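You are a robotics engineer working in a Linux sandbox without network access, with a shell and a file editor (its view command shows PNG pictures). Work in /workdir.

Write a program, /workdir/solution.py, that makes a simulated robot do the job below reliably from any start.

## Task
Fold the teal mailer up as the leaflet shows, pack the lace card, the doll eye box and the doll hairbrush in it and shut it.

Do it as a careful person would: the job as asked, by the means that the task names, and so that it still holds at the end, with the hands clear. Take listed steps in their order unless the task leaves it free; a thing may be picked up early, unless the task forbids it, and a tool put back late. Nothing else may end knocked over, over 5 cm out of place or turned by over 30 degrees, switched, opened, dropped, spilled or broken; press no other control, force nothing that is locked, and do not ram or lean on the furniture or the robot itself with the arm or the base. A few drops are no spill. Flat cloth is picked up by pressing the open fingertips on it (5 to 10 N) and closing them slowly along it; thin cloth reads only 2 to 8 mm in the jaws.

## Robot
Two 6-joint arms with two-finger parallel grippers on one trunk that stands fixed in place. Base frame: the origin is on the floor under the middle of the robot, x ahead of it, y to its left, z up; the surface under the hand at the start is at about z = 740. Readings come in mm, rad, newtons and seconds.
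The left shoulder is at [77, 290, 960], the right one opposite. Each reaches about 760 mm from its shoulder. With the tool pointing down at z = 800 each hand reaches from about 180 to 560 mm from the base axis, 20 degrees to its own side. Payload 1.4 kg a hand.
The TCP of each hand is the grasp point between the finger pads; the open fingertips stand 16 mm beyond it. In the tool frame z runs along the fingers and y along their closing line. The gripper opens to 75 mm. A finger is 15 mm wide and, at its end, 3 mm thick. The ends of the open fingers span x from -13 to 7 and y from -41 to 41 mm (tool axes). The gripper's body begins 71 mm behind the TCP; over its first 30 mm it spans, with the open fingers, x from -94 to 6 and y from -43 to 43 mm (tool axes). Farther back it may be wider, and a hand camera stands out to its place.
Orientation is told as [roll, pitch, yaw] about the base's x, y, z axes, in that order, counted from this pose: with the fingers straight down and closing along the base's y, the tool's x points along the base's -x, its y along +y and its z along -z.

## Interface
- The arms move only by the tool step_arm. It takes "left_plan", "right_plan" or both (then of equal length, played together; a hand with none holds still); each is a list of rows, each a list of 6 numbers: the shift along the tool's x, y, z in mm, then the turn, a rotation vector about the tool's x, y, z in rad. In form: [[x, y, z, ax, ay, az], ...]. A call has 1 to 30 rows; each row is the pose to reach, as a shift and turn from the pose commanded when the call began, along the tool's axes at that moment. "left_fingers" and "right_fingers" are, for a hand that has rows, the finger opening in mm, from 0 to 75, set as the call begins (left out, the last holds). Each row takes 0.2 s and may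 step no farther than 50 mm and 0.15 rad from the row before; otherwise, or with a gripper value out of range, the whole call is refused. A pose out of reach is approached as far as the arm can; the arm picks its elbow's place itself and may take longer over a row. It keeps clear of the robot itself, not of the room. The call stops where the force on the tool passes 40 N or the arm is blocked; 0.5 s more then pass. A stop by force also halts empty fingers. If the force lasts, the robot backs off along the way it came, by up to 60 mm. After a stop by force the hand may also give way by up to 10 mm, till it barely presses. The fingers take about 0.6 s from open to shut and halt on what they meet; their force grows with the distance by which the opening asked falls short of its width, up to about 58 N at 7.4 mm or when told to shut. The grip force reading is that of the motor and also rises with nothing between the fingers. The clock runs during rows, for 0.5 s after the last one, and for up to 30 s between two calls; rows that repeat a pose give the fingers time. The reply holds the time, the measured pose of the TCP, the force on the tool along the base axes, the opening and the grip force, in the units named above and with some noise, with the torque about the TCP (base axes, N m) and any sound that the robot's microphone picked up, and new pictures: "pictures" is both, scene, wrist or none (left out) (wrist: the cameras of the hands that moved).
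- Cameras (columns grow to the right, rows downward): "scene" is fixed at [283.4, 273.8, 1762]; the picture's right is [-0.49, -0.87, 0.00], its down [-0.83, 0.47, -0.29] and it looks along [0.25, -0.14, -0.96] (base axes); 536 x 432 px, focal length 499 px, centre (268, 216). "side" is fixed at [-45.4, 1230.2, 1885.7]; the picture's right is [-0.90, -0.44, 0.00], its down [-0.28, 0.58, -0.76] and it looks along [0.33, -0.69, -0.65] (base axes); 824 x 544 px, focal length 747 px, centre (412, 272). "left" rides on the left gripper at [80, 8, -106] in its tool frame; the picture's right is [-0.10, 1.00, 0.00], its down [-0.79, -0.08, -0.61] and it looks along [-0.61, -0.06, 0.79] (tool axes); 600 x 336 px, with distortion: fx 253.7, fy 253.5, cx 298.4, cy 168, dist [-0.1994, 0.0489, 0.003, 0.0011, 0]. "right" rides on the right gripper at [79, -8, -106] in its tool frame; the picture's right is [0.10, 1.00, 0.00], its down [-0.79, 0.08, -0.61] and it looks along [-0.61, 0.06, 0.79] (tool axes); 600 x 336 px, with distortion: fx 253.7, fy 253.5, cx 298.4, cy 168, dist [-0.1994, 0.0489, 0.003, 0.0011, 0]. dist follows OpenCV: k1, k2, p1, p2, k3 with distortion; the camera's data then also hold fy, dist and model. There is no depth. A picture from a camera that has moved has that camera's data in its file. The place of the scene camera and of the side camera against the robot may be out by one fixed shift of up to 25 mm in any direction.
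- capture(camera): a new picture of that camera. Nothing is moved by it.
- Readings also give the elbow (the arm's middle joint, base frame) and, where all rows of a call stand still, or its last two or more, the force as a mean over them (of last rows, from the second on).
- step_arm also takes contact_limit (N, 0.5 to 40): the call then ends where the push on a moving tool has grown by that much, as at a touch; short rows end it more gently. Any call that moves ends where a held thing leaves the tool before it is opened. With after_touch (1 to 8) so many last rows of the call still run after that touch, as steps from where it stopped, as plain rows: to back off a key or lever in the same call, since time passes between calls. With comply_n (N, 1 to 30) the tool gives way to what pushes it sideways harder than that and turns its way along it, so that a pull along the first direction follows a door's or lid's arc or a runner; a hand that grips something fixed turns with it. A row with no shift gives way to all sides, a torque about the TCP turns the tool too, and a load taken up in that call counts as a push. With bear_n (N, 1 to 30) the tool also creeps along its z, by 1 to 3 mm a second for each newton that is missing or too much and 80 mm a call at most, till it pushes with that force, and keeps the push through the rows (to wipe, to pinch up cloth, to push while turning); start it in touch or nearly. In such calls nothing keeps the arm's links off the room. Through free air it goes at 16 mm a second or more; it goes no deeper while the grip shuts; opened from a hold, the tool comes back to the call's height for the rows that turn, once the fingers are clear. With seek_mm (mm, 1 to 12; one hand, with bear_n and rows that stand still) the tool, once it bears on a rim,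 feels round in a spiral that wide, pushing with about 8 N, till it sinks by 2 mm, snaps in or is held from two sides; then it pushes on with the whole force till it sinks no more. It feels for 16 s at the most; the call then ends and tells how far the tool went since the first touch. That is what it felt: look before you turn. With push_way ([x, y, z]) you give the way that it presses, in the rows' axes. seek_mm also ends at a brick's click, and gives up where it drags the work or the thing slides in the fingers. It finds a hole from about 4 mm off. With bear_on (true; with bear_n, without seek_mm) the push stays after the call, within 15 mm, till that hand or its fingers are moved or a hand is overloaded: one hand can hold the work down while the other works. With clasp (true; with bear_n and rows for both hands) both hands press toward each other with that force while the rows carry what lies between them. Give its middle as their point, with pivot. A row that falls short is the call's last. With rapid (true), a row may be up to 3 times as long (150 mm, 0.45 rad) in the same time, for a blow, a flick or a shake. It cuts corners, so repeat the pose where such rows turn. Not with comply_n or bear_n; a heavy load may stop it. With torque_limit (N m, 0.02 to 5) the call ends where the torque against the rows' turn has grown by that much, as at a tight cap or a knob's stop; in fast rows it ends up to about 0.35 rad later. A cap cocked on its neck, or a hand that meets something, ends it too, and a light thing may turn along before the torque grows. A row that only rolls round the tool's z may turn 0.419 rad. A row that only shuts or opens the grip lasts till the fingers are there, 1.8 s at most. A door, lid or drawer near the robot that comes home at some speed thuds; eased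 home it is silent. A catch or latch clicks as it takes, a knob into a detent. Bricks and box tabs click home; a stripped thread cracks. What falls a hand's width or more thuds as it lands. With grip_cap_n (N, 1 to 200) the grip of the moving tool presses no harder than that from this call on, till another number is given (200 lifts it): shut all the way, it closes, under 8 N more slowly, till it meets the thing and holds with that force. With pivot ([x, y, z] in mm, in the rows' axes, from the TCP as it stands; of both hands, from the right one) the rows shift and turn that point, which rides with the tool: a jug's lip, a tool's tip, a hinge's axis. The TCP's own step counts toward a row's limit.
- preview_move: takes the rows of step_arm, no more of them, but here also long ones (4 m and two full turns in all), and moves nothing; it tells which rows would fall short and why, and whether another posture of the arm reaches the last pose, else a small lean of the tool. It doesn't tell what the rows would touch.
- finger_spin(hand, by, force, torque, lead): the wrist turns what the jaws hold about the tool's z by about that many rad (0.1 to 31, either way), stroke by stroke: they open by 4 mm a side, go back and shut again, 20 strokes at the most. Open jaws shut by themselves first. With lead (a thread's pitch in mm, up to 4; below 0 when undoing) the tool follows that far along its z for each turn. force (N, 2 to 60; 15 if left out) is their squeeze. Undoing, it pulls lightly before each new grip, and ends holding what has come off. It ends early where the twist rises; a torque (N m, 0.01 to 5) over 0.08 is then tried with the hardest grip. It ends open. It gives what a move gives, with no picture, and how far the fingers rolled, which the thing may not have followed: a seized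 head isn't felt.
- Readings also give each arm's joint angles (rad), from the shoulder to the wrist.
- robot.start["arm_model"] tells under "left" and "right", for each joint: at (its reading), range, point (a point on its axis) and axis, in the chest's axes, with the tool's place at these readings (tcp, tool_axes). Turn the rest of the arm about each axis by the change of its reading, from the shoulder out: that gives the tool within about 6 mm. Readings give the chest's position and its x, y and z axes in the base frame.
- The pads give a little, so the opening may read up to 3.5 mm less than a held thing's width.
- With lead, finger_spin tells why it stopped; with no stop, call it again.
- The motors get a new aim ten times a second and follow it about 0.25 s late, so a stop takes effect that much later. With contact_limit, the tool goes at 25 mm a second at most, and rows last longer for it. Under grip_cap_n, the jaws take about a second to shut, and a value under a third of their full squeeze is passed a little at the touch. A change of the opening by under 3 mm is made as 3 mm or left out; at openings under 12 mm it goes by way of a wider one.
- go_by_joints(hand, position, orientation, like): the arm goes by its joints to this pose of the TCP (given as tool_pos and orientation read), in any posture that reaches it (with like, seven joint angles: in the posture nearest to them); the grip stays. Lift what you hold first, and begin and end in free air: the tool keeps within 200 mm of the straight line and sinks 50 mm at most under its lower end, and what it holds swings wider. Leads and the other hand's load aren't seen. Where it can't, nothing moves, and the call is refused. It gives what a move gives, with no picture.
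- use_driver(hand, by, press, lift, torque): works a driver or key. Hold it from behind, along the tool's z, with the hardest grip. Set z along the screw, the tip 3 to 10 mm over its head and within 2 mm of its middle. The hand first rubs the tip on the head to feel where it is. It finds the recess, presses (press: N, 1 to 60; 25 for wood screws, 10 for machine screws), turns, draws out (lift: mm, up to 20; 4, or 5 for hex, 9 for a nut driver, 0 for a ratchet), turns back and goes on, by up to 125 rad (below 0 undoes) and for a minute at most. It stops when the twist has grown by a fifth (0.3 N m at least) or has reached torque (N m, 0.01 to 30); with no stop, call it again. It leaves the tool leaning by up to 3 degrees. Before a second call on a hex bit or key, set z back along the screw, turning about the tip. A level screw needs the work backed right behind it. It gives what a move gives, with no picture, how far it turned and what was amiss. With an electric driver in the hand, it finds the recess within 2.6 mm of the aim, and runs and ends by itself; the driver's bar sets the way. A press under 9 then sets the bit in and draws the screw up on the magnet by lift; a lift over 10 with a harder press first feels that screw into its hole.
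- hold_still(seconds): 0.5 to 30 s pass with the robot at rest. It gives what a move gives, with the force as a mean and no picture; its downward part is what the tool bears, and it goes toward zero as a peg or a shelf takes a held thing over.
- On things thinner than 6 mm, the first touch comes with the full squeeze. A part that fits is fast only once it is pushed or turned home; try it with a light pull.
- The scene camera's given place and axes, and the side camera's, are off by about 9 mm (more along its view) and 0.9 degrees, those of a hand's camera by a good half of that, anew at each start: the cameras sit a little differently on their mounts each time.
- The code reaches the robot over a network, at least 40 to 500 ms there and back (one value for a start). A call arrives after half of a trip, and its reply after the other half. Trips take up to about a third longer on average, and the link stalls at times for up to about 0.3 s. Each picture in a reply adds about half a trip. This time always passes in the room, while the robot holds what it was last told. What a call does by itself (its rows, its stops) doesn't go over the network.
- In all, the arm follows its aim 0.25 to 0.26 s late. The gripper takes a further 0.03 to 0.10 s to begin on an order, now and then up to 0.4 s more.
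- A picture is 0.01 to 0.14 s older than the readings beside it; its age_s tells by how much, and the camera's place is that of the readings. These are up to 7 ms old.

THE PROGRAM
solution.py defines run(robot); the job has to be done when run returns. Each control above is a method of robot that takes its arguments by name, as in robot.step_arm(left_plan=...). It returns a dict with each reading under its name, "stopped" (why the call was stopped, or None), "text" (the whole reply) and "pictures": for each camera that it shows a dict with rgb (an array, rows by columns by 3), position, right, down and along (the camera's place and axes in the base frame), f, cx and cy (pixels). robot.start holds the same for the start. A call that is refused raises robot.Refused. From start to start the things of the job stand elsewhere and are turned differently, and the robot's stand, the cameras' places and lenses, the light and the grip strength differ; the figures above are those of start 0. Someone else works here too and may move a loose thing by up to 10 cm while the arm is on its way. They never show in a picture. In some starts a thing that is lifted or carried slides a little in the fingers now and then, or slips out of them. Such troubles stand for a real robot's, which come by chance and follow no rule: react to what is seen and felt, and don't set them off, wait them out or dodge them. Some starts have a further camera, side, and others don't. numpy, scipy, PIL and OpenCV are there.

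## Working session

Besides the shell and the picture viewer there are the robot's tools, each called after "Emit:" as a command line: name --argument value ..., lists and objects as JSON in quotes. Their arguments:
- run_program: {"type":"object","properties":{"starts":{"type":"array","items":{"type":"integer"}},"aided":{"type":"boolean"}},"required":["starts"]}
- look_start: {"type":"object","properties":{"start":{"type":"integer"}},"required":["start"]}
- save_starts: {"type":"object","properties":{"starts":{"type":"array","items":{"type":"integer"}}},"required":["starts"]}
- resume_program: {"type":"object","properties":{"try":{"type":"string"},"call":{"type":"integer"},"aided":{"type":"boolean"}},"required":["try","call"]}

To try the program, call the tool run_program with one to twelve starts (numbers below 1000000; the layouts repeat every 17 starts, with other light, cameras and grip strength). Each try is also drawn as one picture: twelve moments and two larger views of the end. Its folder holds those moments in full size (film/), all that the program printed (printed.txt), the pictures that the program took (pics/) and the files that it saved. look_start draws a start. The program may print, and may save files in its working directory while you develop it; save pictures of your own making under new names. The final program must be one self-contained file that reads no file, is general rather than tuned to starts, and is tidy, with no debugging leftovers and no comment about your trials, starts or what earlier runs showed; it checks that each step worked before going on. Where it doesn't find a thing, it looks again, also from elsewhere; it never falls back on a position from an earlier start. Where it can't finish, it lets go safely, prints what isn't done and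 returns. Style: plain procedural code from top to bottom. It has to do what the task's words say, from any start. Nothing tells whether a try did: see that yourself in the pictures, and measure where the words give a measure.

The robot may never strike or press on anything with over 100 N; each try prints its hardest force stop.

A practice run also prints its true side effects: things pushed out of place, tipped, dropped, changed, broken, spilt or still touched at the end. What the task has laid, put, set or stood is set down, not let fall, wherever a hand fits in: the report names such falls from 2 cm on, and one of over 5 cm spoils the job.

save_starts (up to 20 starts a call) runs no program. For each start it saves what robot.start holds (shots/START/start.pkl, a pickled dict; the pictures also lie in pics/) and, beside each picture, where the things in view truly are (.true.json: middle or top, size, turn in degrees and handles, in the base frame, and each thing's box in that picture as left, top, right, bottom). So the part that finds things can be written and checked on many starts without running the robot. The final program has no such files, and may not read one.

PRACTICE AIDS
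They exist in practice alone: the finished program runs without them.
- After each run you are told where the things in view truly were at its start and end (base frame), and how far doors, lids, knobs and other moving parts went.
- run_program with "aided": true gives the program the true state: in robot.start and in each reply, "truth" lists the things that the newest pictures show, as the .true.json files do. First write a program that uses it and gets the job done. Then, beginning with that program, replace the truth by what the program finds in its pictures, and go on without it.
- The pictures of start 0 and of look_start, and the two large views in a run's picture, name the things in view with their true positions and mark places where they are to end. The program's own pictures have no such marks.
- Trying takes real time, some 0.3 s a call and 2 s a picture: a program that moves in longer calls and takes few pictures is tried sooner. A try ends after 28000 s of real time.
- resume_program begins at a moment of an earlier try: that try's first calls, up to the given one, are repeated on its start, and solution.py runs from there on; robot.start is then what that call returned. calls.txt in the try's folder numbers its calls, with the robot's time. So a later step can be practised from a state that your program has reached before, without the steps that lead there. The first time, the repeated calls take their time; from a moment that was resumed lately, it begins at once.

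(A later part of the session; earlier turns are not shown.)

```bash
cd /workdir && cat src/c_mailer.py src/f_hand.py src/f_look.py
```

```text
# ---------------------------------------------------------------- the mailer's model
# The mailer's frame lies on the table under the middle of its floor: u runs to the lid, v to the left.

CARD = 2.8
HALF_DEPTH, HALF_WIDTH, WALL = 61.5, 98.0, 73.0
SIDES = {"left": 1, "right": -1}


def make_panels():
    """Each panel as it lies in the flat blank: its parent, a point on its crease, its way from there, its outline."""
    def both(half):
        return half + [(u, -v) for u, v in half[::-1]]

    ear = [(62.8, 94.5), (131.7, 94.5), (129.5, 127), (115.8, 151.5), (68, 151.5), (63.5, 149)]
    rows = [("floor", None, (0, 0), (1, 0), both([(-61.5, 98), (61.5, 98)])),
            ("front", "floor", (-61.5, 0), (-1, 0), both([(-61.5, 94.5), (-133.8, 94.5), (-133.8, 11), (-127, 8), (-123, 2)])),
            ("back", "floor", (61.5, 0), (1, 0), both([(61.5, 94.5), (134.5, 94.5)])),
            ("lid", "back", (134.5, 0), (1, 0), both([(134.5, 87), (253, 87)])),
            ("tuck", "lid", (253, 0), (1, 0), both([(253, 81.8), (300.4, 81.6), (312.5, 76.1), (318.8, 64.2)]))]
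    sided = [("front ear", "front", 94.5, [(-u, v) for u, v in ear]), ("back ear", "back", 94.5, ear),
             ("wing", "lid", 87, [(135.5, 87), (246, 87), (223.7, 149.9), (186.8, 149.9), (169.8, 138.1), (153.1, 123.1), (142, 107.4)]),
             ("outer", "floor", 98, [(-62.3, 98), (62.3, 98), (62.3, 171), (-62.3, 171)]),
             ("top", "{} outer", 171, [(-58.5, 171), (58.5, 171), (58.2, 178), (-58.2, 178)]),
             ("inner", "{} top", 178, [(-58.2, 178), (58.2, 178), (55.2, 248.2), (-55.2, 248.2)])]
    for side, s in SIDES.items():
        rows += [(f"{side} {name}", parent.format(side), (0, s * crease), (0, s), [(u, s * v) for u, v in outline])
                 for name, parent, crease, outline in sided]
    panels = {}
    for name, parent, crease, way, outline in rows:
        outline = vec(outline)
        if cv2.contourArea(outline.astype(np.float32), True) < 0:
            outline = outline[::-1]
        panels[name] = SimpleNamespace(parent=parent, crease=vec(*crease, CARD / 2), axis=np.cross([*way, 0], UP), outline=outline)
    return panels


PANELS = make_panels()
FOLDS = list(PANELS)[1:]


def make_mailer(x, y, yaw):
    return SimpleNamespace(place=vec(x, y, yaw), angles=dict.fromkeys(FOLDS, 0.0))


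def panel_poses(mailer):
    """For each panel, the pose that takes its points in the flat blank to the world. Angles are in degrees."""
    poses = {"floor": on_table(*mailer.place)}
    for name in FOLDS:
        panel = PANELS[name]
        R = turn(panel.axis * np.radians(mailer.angles[name]))
        poses[name] = poses[panel.parent] @ frame(R, panel.crease - R @ panel.crease)
    return poses


def inside(outline, points):
    a, b = outline, np.roll(outline, -1, 0)
    x, y = points[:, :1], points[:, 1:2]
    crossing = (a[:, 1] > y) != (b[:, 1] > y)
    return (crossing & (x < a[:, 0] + (y - a[:, 1]) * (b[:, 0] - a[:, 0]) / (b[:, 1] - a[:, 1] + 1e-12))).sum(1) % 2 == 1


def make_rims():
    """Points along the panels' outlines: (panel's number, place, outward normal, whether the card is cut there)."""
    rows = []
    for number, panel in enumerate(PANELS.values()):
        for a, b in zip(panel.outline, np.roll(panel.outline, -1, 0)):
            length, (du, dv) = np.linalg.norm(b - a), unit(b - a)
            if length > 10:
                rows += [(number, *(a + (b - a) * t / length), 0, dv, -du, 0) for t in np.linspace(3, length - 3, int(length / 5))]
    rows = vec(rows)
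    joined = sum(inside(panel.outline, rows[:, 1:3] + 0.3 * rows[:, 4:6]) for panel in PANELS.values())
    return rows[:, 0].astype(int), rows[:, 1:4], rows[:, 4:7], joined == 0


RIM_PANEL, RIM_POINT, RIM_NORMAL, RIM_CUT = make_rims()


def carried_by(name):
    """A panel and all that hang on it."""
    return [name] + [n for child in FOLDS if PANELS[child].parent == name for n in carried_by(child)]


def refolded(angles, mailer=None):
    mailer = mailer or S.mailer
    return SimpleNamespace(place=mailer.place, angles={**mailer.angles, **angles})


def ray_hits(poses, eye, points):
    """For rays from the eye through the points: the share of the way at which each meets each panel (else inf)."""
    shares = np.full((len(points), len(PANELS)), np.inf)
    for number, (name, panel) in enumerate(PANELS.items()):
        back = inverse(poses[name])
        e, p = apply(back, eye), apply(back, points)
        face = CARD if e[2] > CARD / 2 else 0.0
        share = (e[2] - face) / (e[2] - p[:, 2] + 1e-12)
        hit = (share > 0) & inside(panel.outline, e + share[:, None] * (p - e))
        shares[hit, number] = share[hit]
    return shares


# ---------------------------------------------------------------- keeping clear

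def make_hand_balls():
    """Balls that fill the hand (tool frame): middle, radius and the sign with which each follows the opening."""
    balls = []
    for z, back, thick in ((14, -7.5, 3.3), (6, -10, 4), (-4, -17, 5), (-15, -27, 7), (-28, -39, 11), (-44, -55, 19), (-62, -90, 20)):
        for x in np.linspace(back + thick / 2, 8 - thick / 2, 2 + int((8 - back) / max(thick, 9))):
            balls += [(x, s * thick / 2, z, thick / 2, s) for s in (-1, 1)]
    balls += [(x, y, -86, 16, 0) for x in np.linspace(-80, -8, 4) for y in np.linspace(-31, 31, 4)]
    balls += [(-44, 0, z, 32, 0) for z in (-115, -140, -166)] + [(-82, 0, -112, 16, 0)]
    balls += [(x, 0, z, 8, 0) for x, z in ((0, -120), (20, -119), (40, -118), (60, -117))] + [(88, 0, -113, 22, 0)]
    return vec(balls)


HAND_BALLS = make_hand_balls()
THING_BALL = 10.0
PLATFORM = (vec(-300, -430, 815), vec(150, 430, 892), 0)


def make_panel_sides():
    """For each panel, the lines (normal, distance) around it."""
    sides = np.zeros((len(PANELS), 8, 3))
    for number, panel in enumerate(PANELS.values()):
        hull = cv2.convexHull(panel.outline.astype(np.float32))[:, 0].astype(float)
        normals = unit(np.roll(hull, -1, 0) - hull)[:, ::-1] * (1, -1)
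        sides[number] = np.c_[normals, (normals * hull).sum(1)][np.arange(8) % len(hull)]
    return sides


PANEL_SIDES = make_panel_sides()


def arm_balls(hand, q, opening):
    """The middles and radii of balls that fill a hand and its arm at these motor angles."""
    arm = S.arms[hand]
    M, axes, points = forward(arm, link_angles(arm.errors, q, 0, weight_torques(arm, q)))
    middles = apply(M, np.vstack([HAND_BALLS[:, :3] + np.outer(HAND_BALLS[:, 4], (0, opening / 2, 0)), arm.load]))
    along = unit(points[3] - points[2])
    over = np.cross(along, axes[2])
    bend = points[2] + 60 * (0.97 * over + 0.24 * along) * np.sign(np.dot(over, points[2] - points[1]) + 1e-9)
    links = [(points[4] + 25 * axes[4], 38), (points[3], 38), ((points[3] + points[4]) / 2, 36), (points[2], 50)]
    links += [(bend + t * (points[3] - bend), 36) for t in np.linspace(0, 0.8, 5)]
    links += [(points[1] + t * (points[2] - points[1]), 45) for t in (0.3, 0.55, 0.8)]
    middles = np.vstack([middles, [p for p, _ in links]])
    return apply(base_pose(arm, arm.errors, S.stand), middles), np.r_[HAND_BALLS[:, 3], [THING_BALL] * len(arm.load), [r for _, r in links]]


def panel_gaps(poses, middles, radii):
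    """The gap between each panel and each ball."""
    local = np.einsum("pji,pnj->pni", poses[:, :3, :3], middles - poses[:, None, :3, 3])
    beside = (np.einsum("pki,pni->pnk", PANEL_SIDES[..., :2], local[..., :2]) - PANEL_SIDES[:, None, :, 2]).max(2)
    return np.hypot(np.maximum(beside, 0), np.maximum(abs(local[..., 2] - CARD / 2) - CARD / 2, 0)) - radii


def box_gaps(box, middles, radii):
    """The gap between each ball and a box (low corner, high corner, thickness of a rounded skin)."""
    return np.linalg.norm(middles - np.clip(middles, box[0], box[1]), axis=1) - box[2] - radii


def guarded_balls(hand, aim):
    """Balls along an arm's commanded pose, as large as the robot keeps clear of its other arm."""
    M, _, points = forward(S.arms[hand], aim)
    middles = np.vstack([np.linspace(points[2], points[3], 7), np.linspace(points[3], points[4], 3)[1:],
                         np.linspace(points[5], apply(M, [-44, 0, -70]), 3)])
    return middles, np.r_[[66] * 7, [48] * 5]


def balls_gap(a, b):
    return (cdist(a[0], b[0]) - a[1][:, None] - b[1]).min()


def other(hand):
    return HANDS[1 - HANDS.index(hand)]


def thing_balls(name, place):
    """The middles of balls that fill a thing where it lies."""
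    half = vec(SIZES[name]) / 2 - THING_BALL + 1
    return apply(on_table(*place), [(u, v, 8) for u in np.linspace(-half[0], half[0], 5) for v in (-half[1], half[1])])


def things_gap(middles, radii, but=None):
    gaps = [(cdist(thing_balls(name, place), middles) - radii).min() for name, place in S.things.items() if name != but]
    return min(gaps, default=np.inf) - THING_BALL


def surroundings(hand, target=None):
    """A function that tells how much room a hand and its arm have at given motor angles and opening.

    With a thing as their target, the fingers may touch that and the table.
    """
    poses, mate = vec(list(panel_poses(S.mailer).values())), S.arms[other(hand)]
    mate_balls, mate_guard = arm_balls(other(hand), mate.q, mate.opening), guarded_balls(other(hand), mate.aim)
    first = (HAND_BALLS[:, 2] > -35).sum() if target else 0

    def room(q, opening):
        middles, radii = arm_balls(hand, q, opening)
        gaps = [(middles[:, 2] - TABLE - radii)[first:].min(), panel_gaps(poses, middles, radii).min(), things_gap(middles, radii, target),
                balls_gap((middles, radii), mate_balls) - 10, balls_gap(guarded_balls(hand, q), mate_guard) + 10,
                box_gaps(PLATFORM, middles[:-3], radii[:-3]).min() - 21]
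        return min(gaps + [box_gaps(box, middles, radii).min() for box in S.obstacles])
    return room


def joint_line(a, b):
    count = int(np.ceil(max(abs(b - a) / vec(0.07, 0.07, 0.08, 0.12, 0.12, 0.14)))) + 1
    return list(np.linspace(a, b, count + 1)[1:])


def posture(hand, pose):
    """The motor angles for a true pose, or None where it is out of reach."""
    arm = S.arms[hand]
    wrist = apply(pose, [-44, 0, -166]) - arm.points[0]
    if np.hypot(*wrist[:2]) > 610:
        return None
    heading = arm.axes[0, 2] * np.arctan2(wrist[1], wrist[0])
    for seed in (arm.q, *[vec(heading, 0.5, 1.6, 0.6, 1.57, roll) for roll in (0, 1.5, -1.5)]):
        q, miss = motor_angles(hand, pose, seed)
        if miss < 1:
            return q
    return None


def find_way(hand, ends, opening, margin):
    """Motor angles on a way between two ends (motor angles, pose) that keeps a margin from everything, or None."""
    room, random, stops = surroundings(hand), np.random.default_rng(S.caution), [q for q, _ in ends]
    slack = [(q, room(q, opening)) for q in stops]

    def link(a, b):
        clear = all(room(q, opening) > min([margin] + [gap - 2 + margin * abs(q - e).max() for e, gap in slack]) for q in joint_line(a, b))
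        return clear * (1e-3 + np.linalg.norm(b - a))

    links = vec([[0, link(*stops)], [0, 0]])
    for attempt in range(70):
        lengths, previous = dijkstra(links, directed=False, indices=0, return_predecessors=True)
        if np.isfinite(lengths[1]):
            aims, at = [], 1
            while at:
                aims, at = joint_line(stops[previous[at]], stops[at]) + aims, previous[at]
            return aims
        q, pose = ends[attempt % 2]
        stop = motor_angles(hand, raised(pose, random.normal(0, 40, 3) + (UP - pose[:3, 2]) * random.uniform(0, 120)), q)[0]
        if attempt % 5 == 4:
            stop = stop + (motor_angles(hand, PARKED[hand], stops[0])[0] - stop) * random.uniform(0.3, 1, 6)
        stop = np.clip(stop, *(S.arms[hand].usable + (0.15, -0.15)).T)
        if room(stop, opening) > margin:
            links = np.pad(links, (0, 1))
            for i in {0, 1, *np.argsort([np.linalg.norm(s - stop) for s in stops])[:6].tolist()}:
                links[i, -1] = link(stops[i], stop)
            stops.append(stop)
    return None


def travel(hand, pose, fingers=None):
    """Takes a hand through free air to a true pose, by a detour where the direct way is too tight.

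    The other hand makes way if it is idle. Fingers close only half way there, so that they catch nothing they have just left.
    """
    arm, end = S.arms[hand], posture(hand, pose)
    if end is None:
        raise out_of_reach(hand, pose)
    mate = other(hand)
    guard = guarded_balls(mate, S.arms[mate].aim)
    in_way = min(balls_gap(guarded_balls(hand, q), guard) for q in np.linspace(arm.q, end, 6)[1:]) < 35 + S.caution
    if in_way and fingertip(mate)[2] > TABLE + 200 and not len(S.arms[mate].load) and pose is not PARKED[hand]:
        travel(mate, PARKED[mate])
    for margin in sorted({22 + S.caution, 22, 15, 9}, reverse=True):
        aims = find_way(hand, [(arm.q, true_pose(hand)), (end, pose)], max(fingers or 0, arm.opening), margin)
        if aims:
            aims += [end + np.sign(end - ([arm.q] + aims)[-2]) * (FRICTION + arm.errors[12:18])] * 2
            arm.goal, arm.push, arm.extra = pose, np.zeros(3), np.zeros(3)
            if fingers is not None and fingers < arm.opening - 10 and fingertip(hand)[2] < TABLE + 200:
                send({hand: aims[:len(aims) // 2]})
                aims = aims[len(aims) // 2:]
            return send({hand: aims}, {hand: fingers})
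    raise Trouble(f"the {hand} hand finds no free way to {pose[:3, 3].round()}")


# ---------------------------------------------------------------- placing the fingertips

def attitude(pointing, camera_side):
    """The tool's axes for fingers that point one way, with the hand's camera (tool x) toward another."""
    z = unit(pointing)
    x = unit(camera_side - z * np.dot(camera_side, z))
    return vec([x, np.cross(z, x), z]).T


def leaning(way, degrees):
    """Pointing down, and by so many degrees along a level way."""
    return unit(way) * np.sin(np.radians(degrees)) - UP * np.cos(np.radians(degrees))


def tip_at(R, point, tip=TIP):
    return frame(R, vec(point) - R @ tip)
# ---------------------------------------------------------------- looking

# Where the right hand looks down on the table from: x, y, its camera's bearing and its lean away from that.
LOOKOUTS = [(410, -10, 90, -5), (420, -170, 90, -5), (400, -340, -90, -5), (330, -120, 180, 0), (450, -150, 200, 15)]


def high_pose(x, y, camera, lean, height):
    toward = turn([0, 0, np.radians(camera)])[:, 0]
    return tip_at(attitude(leaning(-toward, lean), toward), (x, y, TABLE + height))


def has_room(hand, pose):
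    q = posture(hand, pose)
    return q is not None and surroundings(hand)(q, 0) > 28


def views_from(hand, lookouts):
    views = []
    for pose in [high_pose(*lookout, 210) for lookout in lookouts]:
        if has_room(hand, pose):
            travel(hand, pose, 0)
            call("hold_still", seconds=0.5)
            views.append(take_view(hand))
    return views


def stand_by(*hands):
    """Takes hands to where they are out of the way and their cameras see the mailer."""
    for hand in hands:
        s = SIDES[hand]
        points = np.linspace(S.mailer.place[:2] + (-40, 160 * s), (300, 260 * s), 4)
        poses = [high_pose(*point, camera * s, 10, 230) for point in points for camera in (70, 95)]
        travel(hand, next((pose for pose in poses if has_room(hand, pose)), PARKED[hand]), 0)
        if S.arms[hand].lost:
            jump(hand, S.arms[hand].goal)


def look(changed=(), hands=HANDS):
    """Reads the mailer's place and folds, of which some may have changed; searches for it if need be. Gives the views."""
    for _ in range(3):
        try:
            stand_by(*hands)
        except Trouble as trouble:
            if hands != HANDS:
                raise
            back_off(trouble)
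            continue
        call("hold_still", seconds=0.5)
        views, known = [take_view(name) for name in (*hands, "scene")], S.mailer
        results = [(read_mailer(views, changed), S.mailer)]
        for view in views[::-1]:
            if results[-1][0] > 0.8:
                break
            S.mailer = refolded({}, known)
            S.mailer.place = search_mailer(view, known.place[2] + np.radians(np.arange(-45, 46, 3)))[0]
            results.append((read_mailer(views, changed), S.mailer))
        share, S.mailer = max(results, key=lambda result: result[0])
        if share > 0.7:
            return views
        changed = FOLDS
    raise Trouble("the mailer could not be made out")


def make_sure(hand):
    """Checks from close by that the mailer is still where it was last seen."""
    view = take_view(hand)
    found, expected = rim_counts([view], [view.camera], S.mailer, PANELS, 6)
    if found.sum() < 0.45 * expected.sum() - 10:
        raise Trouble("the mailer is not where it was")


def find_things(names, views=()):
    """Finds things in these views (but the left hand's, which is too far off), or else from one lookout after the other."""
    missing, lookouts = list(names), list(LOOKOUTS)
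    while missing:
        for name in list(missing):
            fits = [locate_thing(view, name, vec(S.station[0] + 30, -160), 310) for view in views if view.name != "left"]
            fit, place = max(fits, key=lambda result: result[0], default=(0, None))
            if fit > SURE:
                S.things[name] = place
                missing.remove(name)
        if missing and not lookouts:
            raise Trouble(f"the {missing[0]} was not found")
        if missing:
            views = views_from("right", [lookouts.pop(0)])


def withdraw(hand):
    """Stops a hand pressing; it lets go of the card, or puts a thing back where it took it, and rises."""
    arm, width = S.arms[hand], S.reply[hand + "_grip_width"]
    arm.goal, arm.push, arm.extra, arm.contact = true_pose(hand), np.zeros(3), np.zeros(3), TIP
    if len(arm.load) and width > 5:
        return put_on_table(*S.taken)
    arm.load = np.zeros((0, 3))
    if fingertip(hand)[2] < TABLE + 215:
        inward = unit((arm.points[0] - fingertip(hand)) * (1, 1, 0)) * (arm.q[ELBOW] < 0.9)
        send({hand: [arm.q] * 4}, {hand: min(width + 20 * (width > arm.opening + 1), 75)}, grip_cap_n=200)
        for back in (72, 45, 20):
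            pose = raised(arm.goal, (98 - back) * UP - back * arm.goal[:3, 2] + 15 * inward)
            q = posture(hand, pose)
            if q is not None and box_gaps(PLATFORM, *arm_balls(hand, q, 0))[:-3].min() > 25:
                return follow(hand, [pose], step=10)


def back_off(trouble):
    print("Backing off:", trouble)
    for hand in HANDS:
        for _ in range(2):
            try:
                withdraw(hand)
                break
            except Trouble as more:
                print("Backing off:", more)
```

```bash
cd /workdir && cat src/g_fold.py src/h_walls.py
```

```text
# ---------------------------------------------------------------- working on the mailer

def spot(u, v, z):
    """A point given in the mailer's frame."""
    return apply(on_table(*S.mailer.place), [u, v, z])


def way(u, v, z=0.0):
    """A direction given in the mailer's frame."""
    return on_table(*S.mailer.place)[:3, :3] @ vec(u, v, z)


def bearing(degrees):
    """A level direction, counted from the mailer's u toward its v."""
    return way(np.cos(np.radians(degrees)), np.sin(np.radians(degrees)))


def aimed(heading, lean, camera):
    """The tool's axes for fingers that lean toward one bearing with the camera toward another."""
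    return attitude(leaning(bearing(heading), lean), bearing(camera))


def slanted(along, across, camera):
    """The tool's axes for fingers that lean by so many degrees toward the mailer's u and v."""
    return attitude(way(*np.tan(np.radians([along, across])), -1), bearing(camera))


def resting(R, point, opening=0.0):
    """The pose in which the middle of the fingertips is over a point and their lowest corner as high as it."""
    corners = vec([(x, y, 0) for x in (-6.8, 6.7) for y in (-opening / 2 - 3.3, opening / 2 + 3.3)]) @ R.T
    return tip_at(R, point - UP * corners[:, 2].min())


def press_down(hand, R, point, opening=0.0, force=12.0):
    """Sets the fingertips on a point and leaves them pressing there."""
    pose = resting(R, point, opening)
    travel(hand, raised(pose, 28 * UP), opening)
    make_sure(hand)
    follow(hand, [raised(pose, 6 * UP)], step=8)
    follow(hand, [pose, pose], step=2, push=[0 * UP, -force * UP])


def lift_off(hand, height=28):
    pose = tip_at(S.arms[hand].goal[:3, :3], fingertip(hand))
    follow(hand, [pose, raised(pose, height * UP)], step=12)


# Where a fingertip may bear on the blank to slide it, on the hand's own side: the panel, u and how far out.
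DRAG_POINTS = [("{} outer", 0, 145), ("{} outer", 42, 145), ("{} outer", -42, 145), ("{} back ear", 100, 120), ("lid", 190, 60),
               ("front", -100, 60), ("floor", -35, 65), ("floor", 35, 65), ("floor", 10, 0)]


def drag_paths(hand, goal, choices, opening=0):
    """Yields the poses in which a hand's fingertips can slide the blank to a place, with the motor angles at both ends.

    They go a little beyond the place, as they slip on the card.
    """
    s, room, poses = SIDES[hand], surroundings(hand), panel_poses(S.mailer)
    for (panel, u, v), camera in product(choices, (90 * s, -90 * s, 130, -130, 180)):
        if apply(poses[panel.format(hand)], (u, v * s, 0))[2] > TABLE + 7:
            continue
        grip = inverse(poses["floor"]) @ resting(aimed(0, 0, camera), spot(u, v * s, CARD))
        shift = (on_table(*goal) @ grip - poses["floor"] @ grip)[:3, 3]
        beyond = unit(shift) * min(0.45 * np.linalg.norm(shift), 10)
        path = [raised(on_table(*(S.mailer.place + t * (goal - S.mailer.place))) @ grip, t * beyond) for t in np.linspace(0, 1, 8)]
        postures = [posture(hand, pose) for pose in (raised(path[0], 8 * UP), raised(path[0], 30 * UP), raised(path[-1], 30 * UP))]
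        if all(q is not None for q in postures) and room(postures[0], opening) > 4:
            if min(box_gaps(PLATFORM, *arm_balls(hand, q, 0))[:-3].min() for q in postures) > 45:
                yield path, postures[1:]


def plan_drag(goal):
    """The paths toward a place or half way there, and their end: for both hands if they have room, else for one with open fingers."""
    for stop in (goal, (S.mailer.place + goal) / 2):
        rights = list(drag_paths("right", stop, DRAG_POINTS))
        for left, left_ends in drag_paths("left", stop, DRAG_POINTS if rights else []):
            for right, right_ends in rights:
                gaps = [(balls_gap(guarded_balls("left", a), guarded_balls("right", b)), balls_gap(arm_balls("left", a, 0), arm_balls("right", b, 0)))
                        for a, b in zip(left_ends, right_ends)]
                if np.min(gaps) > 30 and np.linalg.norm(apply(left[0], TIP) - apply(right[0], TIP)) > 120:
                    return {"left": left, "right": right}, stop
    for stop, choice, hand in product((goal, stop), (("floor", 15, 0), ("floor", 0, 50), ("{} outer", 0, 135)), HANDS):
        for path, _ in drag_paths(hand, stop, [choice], 70):
            return {hand: path}, stop
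    raise Trouble("neither hand gets at the blank")


def drag(goal):
    """Slides the blank toward a place under the fingertips."""
    (paths, goal), aims = plan_drag(goal), {}
    opening, force = (0, 6) if len(paths) == 2 else (70, 9)
    for hand, path in paths.items():
        press_down(hand, path[0][:3, :3], apply(path[0], TIP), opening, force)
    count = max(len(between(*path[:2], 7, 0.04)) for path in paths.values())
    for hand, path in paths.items():
        rows = [part_way(A, B, k / count) for A, B in zip(path, path[1:]) for k in range(1, count + 1)]
        pushes = [force * (0.45 * unit(path[-1][:3, 3] - path[0][:3, 3]) - UP)] * (len(rows) + 5)
        aims[hand] = aims_along(hand, rows[:1] * 2 + rows + rows[-1:] * 3, pushes)
    send(aims)
    S.mailer.place = S.mailer.place + 0.8 * (goal - S.mailer.place)
    for hand in paths:
        lift_off(hand)


def panel_at(name, angle):
    """A panel's pose with its own fold at another angle."""
    return panel_poses(refolded({name: angle}))[name]


def sweep(hand, name, points, attitudes, angles, pushes, most):
    """Leads the fingertips round a crease with a point of its panel, or one for each angle; forces are along the flat blank's axes."""
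    poses = [panel_at(name, angle) for angle in angles]
    tips = map(apply, poses, np.broadcast_to(points, (len(poses), 3)))
    guide(hand, list(map(tip_at, map(attitudes, angles), tips)), [M[:3, :3] for M in poses], pushes, most)
    S.mailer.angles[name] = angles[-1]


def bear(hand, *forces):
    """Presses with one force after the other, from wherever the fingertips have got to."""
    for force in forces:
        follow(hand, [tip_at(S.arms[hand].goal[:3, :3], fingertip(hand))], step=8, push=force)


def turned(pose, point, rotation):
    """A pose turned about a point by a rotation vector."""
    R = turn(rotation)
    return frame(R, point - R @ point) @ pose


def pinch_poses(name, point, R, span, angles):
    """Poses of a hand with one fingertip beside a flap's edge and the other on its crease, as it tilts about that."""
    axis = way(*PANELS[name].axis)
    out = np.cross(UP, axis)
    middle = spot(*point, 0) - out * (span / 2 - 1.5)
    start = turned(resting(R, middle, span + 5), middle + out * span / 2, -axis * CARD / span)
    return [turned(start, middle - out * (span / 2 + 3) + CARD * UP, axis * np.radians(angle)) for angle in angles]


def pinch_up(hand, name, point, R, end, span, lean_in):
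    """Raises a flat flap: pinches it between its edge and its crease and tilts the hand.

    The arm may lean inward meanwhile with some N, which keeps the finger on the crease from sliding.
    """
    poses = pinch_poses(name, point, R, span, np.r_[0, 0.3, np.linspace(6, end, 8), 0.62 * end])
    inward = lean_in * np.cross(way(*PANELS[name].axis), UP)
    travel(hand, raised(poses[0], 28 * UP), span + 5)
    make_sure(hand)
    follow(hand, [raised(poses[0], 6 * UP)], step=8)
    settle(hand)
    follow(hand, poses[:2], step=2, push=[0 * UP, -15 * UP])
    follow(hand, poses[1:2], push=inward - 15 * UP, fingers=span - 10, rest=7, grip_cap_n=9)
    follow(hand, poses[2:-1], step=14, push=inward - 13 * UP)
    follow(hand, poses[-1:], step=14, push=-8 * UP)
    follow(hand, poses[-1:], push=-8 * UP, fingers=75, rest=1, grip_cap_n=200)
    follow(hand, [poses[-1], raised(poses[-1], -30 * poses[-1][:3, 2])], step=12)
    S.mailer.angles[name] = 0.57 * end - 7


# ---------------------------------------------------------------- the front and back walls

def slide_blank(goal, within):
    """Slides the mailer, with its side walls still down, till it is within so many mm of a place, or nearly so after many drags."""
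    goal = goal + S.aside
    for drags in range(8):
        miss = S.mailer.place - goal
        if max(np.hypot(*miss[:2]), 200 * abs(miss[2])) < within * max(1, drags / 2 - 0.5):
            return
        clear_way(goal)
        drag(goal)
        look()
    raise Trouble("the blank would not slide to its place")


def flat_place():
    return vec(min(379, S.station[0] - 57), 113, 0)


WALLS_PLACE = vec(389, 116, 0)
# The flaps that are creased first, so that a finger gets under them: hand, point of the edge, lean, camera and pinch_up's figures.
CREASES = {"right inner": ("right", (0, -248.2), 20, 180, 48, 70, 0), "front": ("left", (-133.8, 50), 0, 90, 42, 70, 0),
           "left inner": ("left", (0, 248.2), 0, 180, 55, 70, 0), "left wing": ("left", (205, 149.9), 35, 180, 60, 64, 2)}


def crease(name):
    hand, point, lean, camera, *figures = CREASES[name]
    slide_blank(flat_place(), 9)
    pinch_up(hand, name, point, aimed(0, lean, camera), *figures)


def lift_back_wall():
    """Slips the shut fingers under the left wing, then behind the lid, and carries the lid and the back wall up."""
    R, nearer = aimed(-75, 60, 180), aimed(-70, 58, 180)
    travel("left", tip_at(nearer, spot(178, 162, 30)), 0)
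    follow("left", [tip_at(nearer, spot(178, 158, 6))], step=8)
    follow("left", [tip_at(R, spot(180, 125, 5)), tip_at(R, spot(182, 98, 5))], step=6, push=way(0, -1))
    angles = (2, 4, 7, 10, 14, 18, 23, 28, 34, 40, 47, 54, 61, 68, 75, 82, 89, 96, 103)
    points = [(182, np.interp(a, (10, 60), (96, 82)), np.interp(a, (10, 60), (5, -4))) for a in angles]
    sweep("left", "back", points, lambda a: R, angles, [(0, -1, np.interp(a, (0, 20, 100), (1.5, 2.5, 1.5))) for a in angles], (2, 2, 4))
    follow("left", [tip_at(R, apply(panel_at("back", a), points[-1])) for a in range(96, 30, -8)], step=12)
    S.mailer.angles["back"] = 45


def bend_back_wall():
    def attitude_at(angle):
        return aimed(-72, np.interp(angle, (30, 45, 90, 110, 130, 150), (68, 72, 76, 76, 68, 56)), 180)

    def pose_at(angle, point):
        return tip_at(attitude_at(angle), apply(panel_at("back", angle), point))

    point = (146, 72, -6)
    follow("left", [pose_at(32, (165, 82, -5)), pose_at(32, point)], step=8)
    angles = range(40, 113, 8)
    sweep("left", "back", point, attitude_at, angles, [(0, 0, min((a - 40) / 20, 1.6)) for a in angles], (1, 2, 4))
    sweep("left", "back", point, attitude_at, [114], (-2.5, 0, 1.8), (0.5, 1, 4))
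    held = S.arms["right"].goal
    follow("right", [held, raised(held, way(-10, -25, 12)), raised(held, way(-30, -200, 30))], step=25)
    stand_by("right")
    sweep("left", "back", point, attitude_at, [122, 129, 135, 140, 144],
          [(-2.5, 0, 2), (-2.5, 0, 2.5), (-2.5, 0, 3), (-3, 0, 5), (-4, 0, 7)], (0.5, 1, 2))
    for f in (11, 13, 15): bear("left", way(-0.05 * f, 0, -f))
    S.arms["left"].extra = np.zeros(3)
    sweep("left", "back", point, attitude_at, [138, 128, 116, 104, 92], [(-2.5, 0, 3), (-2, 0, 1.3), (-1.5, 0, 1), (-1, 0, 0.5), (0, 0, 0)], (0.5, 0.5, 0.5))
    follow("left", [pose_at(65, point), raised(pose_at(65, point), way(10, 100, 0))], step=15)
    S.mailer.angles["back"] = 80


def fold_back_wall():
    slide_blank(flat_place(), 9)
    press_down("right", aimed(30, 37, 275), spot(-20, 57, CARD), force=13)
    lift_back_wall()
    bend_back_wall()


def front_attitude(angle):
    return slanted(np.interp(angle, (45, 90, 148), (0, 20, 36)), -np.interp(angle, (45, 90, 148), (18, 30, 40)), 270)


def raise_front_wall():
    """Sets the shut fingers down beside the front wall's edge and carries that round the crease with their side."""
    start, out = S.mailer.angles["front"], way(-1, 0)
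    angles = np.linspace(start, 88, 2 + int((88 - start) / 7))
    poses = [panel_at("front", angle) for angle in angles]
    edges = [apply(M, (-133.8, 60, 0)) for M in poses]
    firm, lift = np.interp(angles, (0, 60, 90), (5.5, 2, 1)), np.interp(angles, (20, 45, 90), (1.5, 2.8, 3.2))

    def at(edge, angle=start):
        return resting(front_attitude(angle), edge + 3.3 * out - min(edges[0][2] - TABLE, 20) * UP)

    travel("left", at(edges[0] + 11 * out + 28 * UP), 0)
    follow("left", [at(edges[0] + 10 * out + 7 * UP)], step=10)
    follow("left", [at(edges[0] + 7 * out), at(edges[0]), at(edges[0])], step=2, push=[-UP, -1.5 * UP, -firm[0] * out - 1.5 * UP])
    guide("left", list(map(at, edges[1:], angles[1:])), [M[:3, :3] for M in poses[1:]], np.c_[firm, 0 * firm, lift][1:], (0, 1, 3))
    S.arms["left"].extra = np.zeros(3)


def fold_front_wall():
    slide_blank(WALLS_PLACE, 7)
    press_down("right", aimed(70, 28, 272), spot(33, 42, CARD), force=13)
    raise_front_wall()
    point, angles = (-119, 60, -4), (95, 105, 115, 125, 132, 138, 143, 148, 150)
    sweep("left", "front", point, front_attitude, angles, np.outer([3, 3, 3, 3, 3.5, 5, 8, 11, 14], UP), (1, 1, 2))
    follow("left", [tip_at(front_attitude(a), apply(panel_at("front", a), point)) for a in range(135, 64, -10)], step=10)
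    follow("left", [tip_at(front_attitude(65), spot(-100, 65, 95))], step=15)
    S.mailer.angles["front"] = 80
    lift_off("right")
```

```bash
cd /workdir && cat src/i_sides.py src/k_lid.py
```

```text
# ---------------------------------------------------------------- the ears and the side walls

def rolled(side, outer, bend):
    """The pose of an inner wall with the outer wall at one angle and the two creases above it bent by another in all."""
    top = np.interp(bend, (20, 40, 125, 180), (0, 8, 11, 90))
    angles = {f"{side} outer": outer, f"{side} top": top, f"{side} inner": bend - top}
    return panel_poses(refolded(angles))[f"{side} inner"], angles


def side_bend(side):
    return S.mailer.angles[f"{side} top"] + S.mailer.angles[f"{side} inner"]


def side_pose(side, outer, bend, lean, opening, reach, u=-12, pitch=27):
    """The pose of a hand whose inner fingertip bears on an inner wall, reach mm from its end."""
    s, M = SIDES[side], rolled(side, outer, bend)[0]
    R = turn(way(0, -np.radians(pitch * np.interp(outer, (20, 90), (0.1, 1))))) @ aimed(-90 * s, lean, 180)
    if outer + bend < 66:
        point = apply(M, (u, 248.2 * s, 0)) + reach * leaning(bearing(-90 * s), 24) + way(0, 2.5 * s, -2)
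    else:
        point = apply(M, (u, (248.2 - reach) * s, np.interp(bend, (90, 150), (-3.5, 0))))
    return tip_at(R, point + R[:, 1] * np.sign(R[:, 1] @ way(0, s, -1)) * opening / 2)


def raising_steps(side):
    """(outer, bend, lean, opening, reach) on the way from behind an inner wall to astride the upright side.

    The fingers open while the hand still moves inward: a finger that drew back would pull the side down again.
    """
    start, rest = S.mailer.angles[f"{side} outer"], side_bend(side)
    reach = np.clip((73 * np.sin(np.radians(start)) + 70 * np.sin(np.radians(start + rest)) - 7) / np.cos(np.radians(24)), 10, 20)
    steps, opening = [(start, rest, 34, 0, reach)], 0
    for outer, bend, lean in ((3, 0, 34), (8, 0, 34), (14, 0, 34), (21, 0, 34), (30, 40, 34), (38, 43, 34), (46, 45, 34), (54, 46, 34),
                              (62, 47, 34), (70, 48, 33), (77, 49, 30), (84, 50, 26), (90, 53, 22), (90, 62, 14), (90, 71, 7), (90, 80, 7)):
        if outer > start + 2:
            opening, reach = min(opening + 10.5 * (outer > 35), 75), min(reach + 2, 20)
            steps.append((outer, max(bend, rest + np.interp(outer - start, (0, 3, 8, 21), (0, 4, 8, 15))), lean, opening, reach))
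    return steps + [(90, 89, 6, 75, 17), (90, 99, 5, 70, 14), (90, 110, 4, 63, 12)]


def ear_pull(hand, opening, height, v=96, u=0):
    return resting(slanted(0, -12 * SIDES[hand], 90 * SIDES[hand]), spot(u, v * SIDES[hand], height), opening)


def hold_floor(hand):
    """Slides the mailer to where both hands reach it and presses its floor down, out of the other hand's way."""
    if S.mailer.angles["left outer"] > 80:
        slide_box(WALLS_PLACE)
    else:
        slide_blank(WALLS_PLACE, 11)
    if hand == "left":
        press_down(hand, aimed(-40, 17, 171), spot(-19, 27, CARD))
    else:
        press_down(hand, aimed(45, 20, 194), spot(-8, -29, CARD))


# How the hand slants (see slanted) while it sweeps an ear: with the ear open, half way and far in.
EAR_SLANTS = {"left front ear": vec([(24, -39, 92), (27, -44, 135), (-2, -29, 99)]),
              "left back ear": vec([(1, -51, 156), (27, -39, 226), (30, -41, 258)]),
              "right front ear": vec([(26, 32, -89), (26, 46, -140), (-12, 37, -96)]),
              "right back ear": vec([(5, 53, -157), (23, 39, -226), (29, 43, -249)])}


def fold_ear(name):
    side, wall, _ = name.split()
    s = SIDES[side]
    point = (73.5 if wall == "back" else -73.5, s * 136.5, -4)

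    def attitude_at(angle):
        return slanted(*[np.interp(angle, (10, 85, 165), column) for column in EAR_SLANTS[name].T])

    def pose_at(angle):
        x, y, z = apply(panel_at(name, angle), point)
        return tip_at(attitude_at(angle), (x, y, max(z, TABLE + 13)))

    hold_floor(other(side))
    start = S.mailer.angles[name] * (S.mailer.angles[name] > 12)
    travel(side, raised(pose_at(start - 38), way(0, 22 * s, 24)), 0)
    follow(side, [pose_at(start - 38), pose_at(start - 22)], step=8)
    angles = [angle for angle in (-8, 4, 16, 30, 48, 68, 90, 110, 128, 144, 156, 165) if angle > start - 15]
    pushes = np.outer(np.interp(angles, (0, 100, 165), (0.6, 1, 2.4)), UP)
    guide(side, [pose_at(angle) for angle in angles], [panel_at(name, angle)[:3, :3] for angle in angles], pushes, (1, 1, 2.5))
    follow(side, [pose_at(a) for a in (150, 130, 110, 90, 70)], step=12)
    S.mailer.angles[name] = 88
    lift_off(other(side))


def lead_side(side, steps, push, most):
    for outer, bend, lean, opening, reach in steps:
        guide(side, [side_pose(side, outer, bend, lean, opening, reach)], rolled(side, outer, bend)[0][:3, :3], push, most, fingers=opening, slack=15)
        S.mailer.angles.update(rolled(side, outer, bend)[1])


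def raise_side(side):
    steps = raising_steps(side)
    first = side_pose(side, *steps[0])
    start = raised(first, way(0, (6.5 + 0.4 * steps[0][4]) * SIDES[side]))
    travel(side, raised(start, 28 * UP), 0)
    follow(side, [start, first], step=6)
    lead_side(side, steps[1:], (0, 0, 1.7), (1, 3, 3))


def raise_side_again(side):
    """Takes a side that has sprung back between the fingers and stands it up."""
    outer = S.mailer.angles[f"{side} outer"]
    first = side_pose(side, outer, 108, 92 - outer, 68, 24)
    travel(side, raised(first, -np.interp(side_bend(side), (45, 110), (68, 40)) * first[:3, 2] + 10 * UP), 68)
    follow(side, [first], step=6)
    steps = [(angle, 108, 92 - angle, 48, 24) for angle in np.linspace(outer, 91, 7)]
    lead_side(side, steps + [(91, 108, 2, 52, 20), (90, 109, 3, 58, 15)], (0, 0, 0.3), (1, 3, 1))


def pull_walls_up(hand):
    """Presses on the top edges of both ears of the hand's own side and draws them together, which stands their walls up."""
    middle = 0.6 * (S.mailer.angles["front"] - S.mailer.angles["back"])
    aside = np.zeros(3)
    travel(hand, ear_pull(hand, 75, 100, u=middle), 75)
    for _ in range(3):
        follow(hand, [raised(ear_pull(hand, 75, 80, u=middle), aside)], step=8)
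        settle(hand)
        follow(hand, [raised(ear_pull(hand, 75, 73, u=middle), aside)] * 2, step=3, push=[0 * UP, -3 * UP])
        miss = (spot(middle, 96 * SIDES[hand], 0) - fingertip(hand)) * (1, 1, 0)
        if np.linalg.norm(miss) < 4.5:
            break
        aside += 0.6 * miss
    for t in np.r_[-0.2, -0.1, np.linspace(0, 1, 11), 1]:
        opening = min(75 - 40 * t, 75)
        pose = ear_pull(hand, opening, 73 - 10 * max(t, 0), u=middle * min(1 - t, 1))
        guide(hand, [pose], np.eye(3), -np.interp(t, (-0.3, 0, 1), (3, 10, 16)) * UP, (3, 3, 0), fingers=opening, slack=14)
    S.mailer.angles.update(front=86, back=86)


def release_ears(hand):
    """Swings the ears under the fingertips back in before it leaves them."""
    for v in (95, 91, 87, 84, 84):
        if (fingertip(hand) - spot(0, 0, 0)) @ way(0, SIDES[hand]) > 86:
            guide(hand, [ear_pull(hand, 35, 62, v)], np.eye(3), way(0, -1.5 * SIDES[hand], -8), (3, 3, 0), slack=60)
    lift_off(hand, 40)


PALM = vec(8, 0, -68)


def astride(side, v, z):
    return tip_at(slanted(33, 0, 180), spot(14, v * SIDES[side], z))


def latch_side(side):
    """Presses a side's top down with the palm while the fingers close gently on its two walls, till the tabs click."""
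    def press(force, **options):
        follow(side, [astride(side, 94.5, max(fingertip(side)[2] - TABLE, 11))], push=-force * UP, jolts=2, **{"rest": 3, **options})

    arm, S.clicks = S.arms[side], 0
    for step in ((90, 122, 3, 55, 13, -4, 29), (90, 130, 2, 51, 12, 4, 31), (90, 140, 1, 45, 12, 12, 33)):
        guide(side, [side_pose(side, *step)], rolled(side, *step[:2])[0][:3, :3], (0, 0, 1.5), (2, 3, 4), fingers=step[3])
    guide(side, [astride(side, 79, 30), astride(side, 81, 25)], np.eye(3), -UP, (2, 2, 3))
    follow(side, [astride(side, 94, 20)], step=3, fingers=15, rest=6, push=-2 * UP)
    if S.reply[side + "_grip_width"] > 21:
        raise Trouble(f"the {side} inner wall is jammed")
    arm.contact = PALM
    for light in (9, 15, 5, 12):
        press(light, fingers=15)
        for squeeze in (3, 7, 13):
            if S.reply[side + "_grip_width"] > 10.3:
                press(light, fingers=0, grip_cap_n=squeeze, rest=8)
        if S.reply[side + "_grip_width"] < 6:
            raise Trouble(f"the {side} walls are not between the fingers")
        for force in (16, 19, 22, 24):
            if S.clicks < 2:
                press(force, grip_cap_n=3)
        press(24, fingers=13.5, grip_cap_n=200)
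        press(26)
        if S.clicks >= 2:
            break
    press(14)
    S.mailer.angles.update(side_angles(side, *((90, 180) if S.clicks else (51, 115))))


def leave_top(side):
    follow(side, [astride(side, 94.5, 14)])
    S.arms[side].contact = TIP
    follow(side, [astride(side, 94.5, 16)], fingers=26)
    follow(side, [astride(side, 94.5, 16), raised(astride(side, 94.5, 92), way(-36, 0))], step=12)


def press_top(side):
    """Presses the top of a latched side flat with the fingertips."""
    stand_by(other(side))
    press_down(side, slanted(0, -12 * SIDES[side], 90 * SIDES[side]), spot(-8, 96 * SIDES[side], WALL + 3), force=8)
    bear(side, *np.outer((14, 20, 26, 10), -UP))
    lift_off(side)


def fold_side(side):
    """Stands a side up against its two ears and latches its inner wall over them."""
    ears = [f"{hand} {wall} ear" for hand in {side, "right"} for wall in ("front", "back") if S.mailer.angles[f"{hand} outer"] < 25]
    look(ears)
    for name in sorted(ears):
        fold([name], 78, fold_ear, name)
    hold_floor(other(side))
    if side_bend(side) < 44 or S.mailer.angles[f"{side} outer"] < 25:
        raise_side(side)
    else:
        raise_side_again(side)
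    if side == "left":
        lift_off("right")
        pull_walls_up("right")
        latch_side(side)
        release_ears("right")
        leave_top(side)
    else:
        latch_side(side)
        leave_top(side)
        lift_off("left", 90)
    if S.clicks:
        press_top(side)


# ---------------------------------------------------------------- the lid

LID_PLACE = vec(395, 85, np.radians(-6))


def wall_grip(hand, clear=False):
    """The pose of a hand astride its own side wall, or clear above it; once the wing is folded it keeps to the front."""
    pitch, u, low, high = (44, -26, 58, 165) if S.mailer.angles[f"{hand} wing"] > 45 else (32, -4, 42, 102)
    return tip_at(slanted(pitch, 0, 180), spot(u, 94.5 * SIDES[hand], high if clear else low))


def hold_side(hand, goal):
    """Takes hold of the hand's own side wall, slides the mailer to a place by it and presses it down."""
    travel(hand, wall_grip(hand, clear=True), 40)
    make_sure(hand)
    follow(hand, [wall_grip(hand)], step=10)
    settle(hand)
    follow(hand, [wall_grip(hand)], fingers=0, rest=6, grip_cap_n=40)
    if not 5 < S.reply[hand + "_grip_width"] < 13:
        raise Trouble(f"the {hand} fingers did not close on the side wall")
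    poses = []
    for S.mailer.place in np.linspace(S.mailer.place, goal + S.aside, 6)[1:]:
        poses.append(wall_grip(hand))
    follow(hand, poses, step=8)
    settle(hand)
    follow(hand, [wall_grip(hand)], push=-5 * UP)


def leave_side(hand):
    follow(hand, [wall_grip(hand)])
    follow(hand, [wall_grip(hand)], fingers=40, rest=2, grip_cap_n=200)
    follow(hand, [wall_grip(hand, clear=True)], step=10)


def slide_box(goal):
    if np.hypot(*(S.mailer.place - goal - S.aside)[:2]) > 12 or abs(S.mailer.place[2] - goal[2]) > 0.08:
        hand = "right" if S.mailer.place[1] < 130 and S.mailer.angles["right outer"] > 80 else "left"
        hold_side(hand, goal)
        leave_side(hand)
        look()


def hold_for_lid(hand):
    """Holds the mailer by a side wall where both hands reach its lid, and checks that with the free hand's camera."""
    hold_side(hand, LID_PLACE)
    look(hands=[other(hand)])


def tuck_grip(angle, opening=CARD, back=0.0):
    """The pose of the right hand with its outer pad on the tuck, or so far back from there; it turns along up to 75 degrees."""
    pointing = vec(-0.707, 0.707, 0)
    R = panel_at("tuck", min(angle, 75))[:3, :3] @ attitude(pointing, vec(-1, 0, 0))
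    inward = panel_at("tuck", min(angle, 75))[:3, 2]
    return tip_at(R, apply(panel_at("tuck", angle), (294, -42, 0)) + inward * opening / 2 - back * R[:, 2], vec(3.5, 0, 16))


def bend_tuck():
    """Takes the tuck by its right corner and turns it forward; then one pad alone pushes it farther."""
    hold_for_lid("left")
    start = S.mailer.angles["tuck"]
    travel("right", tuck_grip(start, back=70), 36)
    follow("right", [tuck_grip(start)], step=10)
    settle("right")
    follow("right", [tuck_grip(start)], fingers=0, rest=5)
    for angle in np.linspace(start, 75, 10)[1:]:
        guide("right", [tuck_grip(angle)], np.eye(3), way(1.2, 0), (2, 1, 1))
    for angle in np.linspace(75, 120, 8)[1:]:
        opening = 0.8 * (angle - 68)
        guide("right", [tuck_grip(angle, opening)], np.eye(3), way(1.2, 0, -3.8), (1.5, 1, 2), fingers=opening)
    follow("right", [tuck_grip(angle, opening) for angle in (105, 92, 80)] + [raised(tuck_grip(72, opening), 8 * UP)], step=8)
    follow("right", [raised(tuck_grip(72, opening, 70), 10 * UP)], step=12)
    S.mailer.angles["tuck"] = 62
    stand_by("right")
    leave_side("left")


def wing_pose(side, angle):
    """The pose and opening of a hand with its front fingertip on a wing's back and the other behind the lid."""
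    s = SIDES[side]
    point = apply(panel_at(f"{side} wing", angle), (192, 135 * s, -1.7))
    pointing = leaning(bearing(-s * np.interp(angle, (45, 130), (76, 90))), 55 if side == "left" else 82)
    R = attitude(pointing, np.cross(way(-1, 0), pointing))
    backward = R[:, 1] * np.sign(R[:, 1] @ way(1, 0))
    opening = np.clip((spot(62, 0, 0) - point) @ way(1, 0) + np.interp(angle, (0, 60, 90, 130, 165), (110, 50, 25, 8, 0)), 0, 75)
    return tip_at(R, point + backward * (opening / 2 + 1.7)), opening


def fold_wing(side):
    hold_for_lid(other(side))
    name, start = f"{side} wing", S.mailer.angles[f"{side} wing"]
    travel(side, raised(wing_pose(side, start - 25)[0], way(5, 40 * SIDES[side], 10)), 75)
    follow(side, [wing_pose(side, start - 20)[0], wing_pose(side, start - 6)[0]], step=8)
    for angle in np.r_[np.arange(start, 121, 10), 128, 136, 143, 150, 156, 161, 165]:
        pose, opening = wing_pose(side, angle)
        push = np.interp(angle, (0, 100, 140), (1.3, 2, 0))
        guide(side, [pose], panel_at(name, angle)[:3, :3], (0, 0, push), (1, 1, 2), fingers=opening)
    for angle in (150, 130, 110, 90, 70):
        pose, opening = wing_pose(side, angle)
        follow(side, [pose], step=10, fingers=opening, rest=0)
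    follow(side, [raised(pose, way(0, 45 * SIDES[side], 10))], step=12)
    S.mailer.angles[name] = 88
    stand_by(side)
    leave_side(other(side))


def corner_pose(lid, tuck, gap=0.0, lever=36):
    """The right hand's pose and opening with one fingertip on the lid's back and the other on the tuck, or so far off it."""
    poses, back = panel_poses(refolded({"lid": lid, "tuck": tuck})), vec(219, -40, 0)
    across = apply(inverse(poses["lid"]) @ poses["tuck"], (253 + lever, -40, 0)) - back
    tilt, opening = turn([0, np.arctan2(across[0], across[2]), 0]), min(np.linalg.norm(across) + gap, 75)
    R = tilt @ attitude(vec(-np.interp(lid, (0, 60), (0.27, 0.53)), 1, 0), vec(0, -1, 0))
    return poses["lid"] @ tip_at(R, back + tilt @ vec(5.5, 0, opening / 2)), opening


def lead_corner(lid, tuck, down, forward, gap=0.0, lever=36):
    """One step of the right hand, pushing down along the lid and forward on it with so many N."""
    pose, opening = corner_pose(lid, tuck, gap, lever)
    guide("right", [pose], panel_at("lid", lid)[:3, :3], (-down, 0, forward), (1.5, 1.5, 3), fingers=opening)


def tuck_in():
    """Pinches the tuck against the lid and swings both down till the tuck is behind the front wall.

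    The finger behind the lid leans on it first, and the hand turns about that, so that the lid cannot give way to the other finger.
    Meanwhile the left hand bears on a side wall's top.
    """
    if S.mailer.angles["lid"] < 8:
        slide_box(LID_PLACE)
    lid, tuck = S.mailer.angles["lid"], S.mailer.angles["tuck"]
    press_down("left", aimed(-90, 30, 180), spot(-15, 93.5, WALL + 4))
    first, opening = corner_pose(lid - 9, tuck, 14)
    travel("right", raised(first, way(0, -25, 30)), opening)
    follow("right", [first, corner_pose(lid - 2, tuck, 14)[0]], step=8)
    leaning_lid, pinched_lid = min(lid + 9, 51), min(lid + 22, 51)
    lead_corner((lid + leaning_lid) / 2, tuck, 0, 0.8, 14)
    lead_corner(leaning_lid, tuck, 0, 1.6, 7)
    for lid, tuck, down in np.linspace((leaning_lid, tuck, 1), (pinched_lid, 114, 3), 9):
        lead_corner(lid, tuck, down, 1.8)
    for lid in np.linspace(pinched_lid, 67, 7)[1:]:
        lead_corner(lid, 114, 3, 2.2)
    for lid, tuck, lever, down in ((70, 106, 32, 2), (73, 90, 27, 0.5), (77, 68, 22, 0), (81, 38, 18, 0)):
        lead_corner(lid, tuck, down, 3, lever=lever)
    last = corner_pose(62, 38, lever=18)[0]
    follow("right", [last, raised(last, way(0, -25, 30))], step=8)
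    S.mailer.angles.update(lid=74, tuck=100)
    lift_off("left")


def press_lid():
    def pose_at(lid, height=0):
        return resting(slanted(8, -24, 90), apply(panel_at("lid", lid), (236, 10, 0)) + height * UP)

    start = S.mailer.angles["lid"]
    travel("left", pose_at(start, 30), 0)
    make_sure("left")
    follow("left", [pose_at(start, 6)], step=8)
    guide("left", [pose_at(lid) for lid in np.linspace(start, 90, 5)], np.eye(3), -2 * UP, (1, 1, 3))
    bear("left", -7 * UP)
    S.mailer.angles.update(lid=90, tuck=88)
    lift_off("left", 50)


def shut_lid():
    """Tucks the lid in unless it is so already, and presses it home once the pictures show that."""
    def tucked():
        return S.mailer.angles["lid"] > 60 and S.mailer.angles["tuck"] > 85

    if not tucked():
        tuck_in()
        look(["lid"])
    if tucked():
        press_lid()
```

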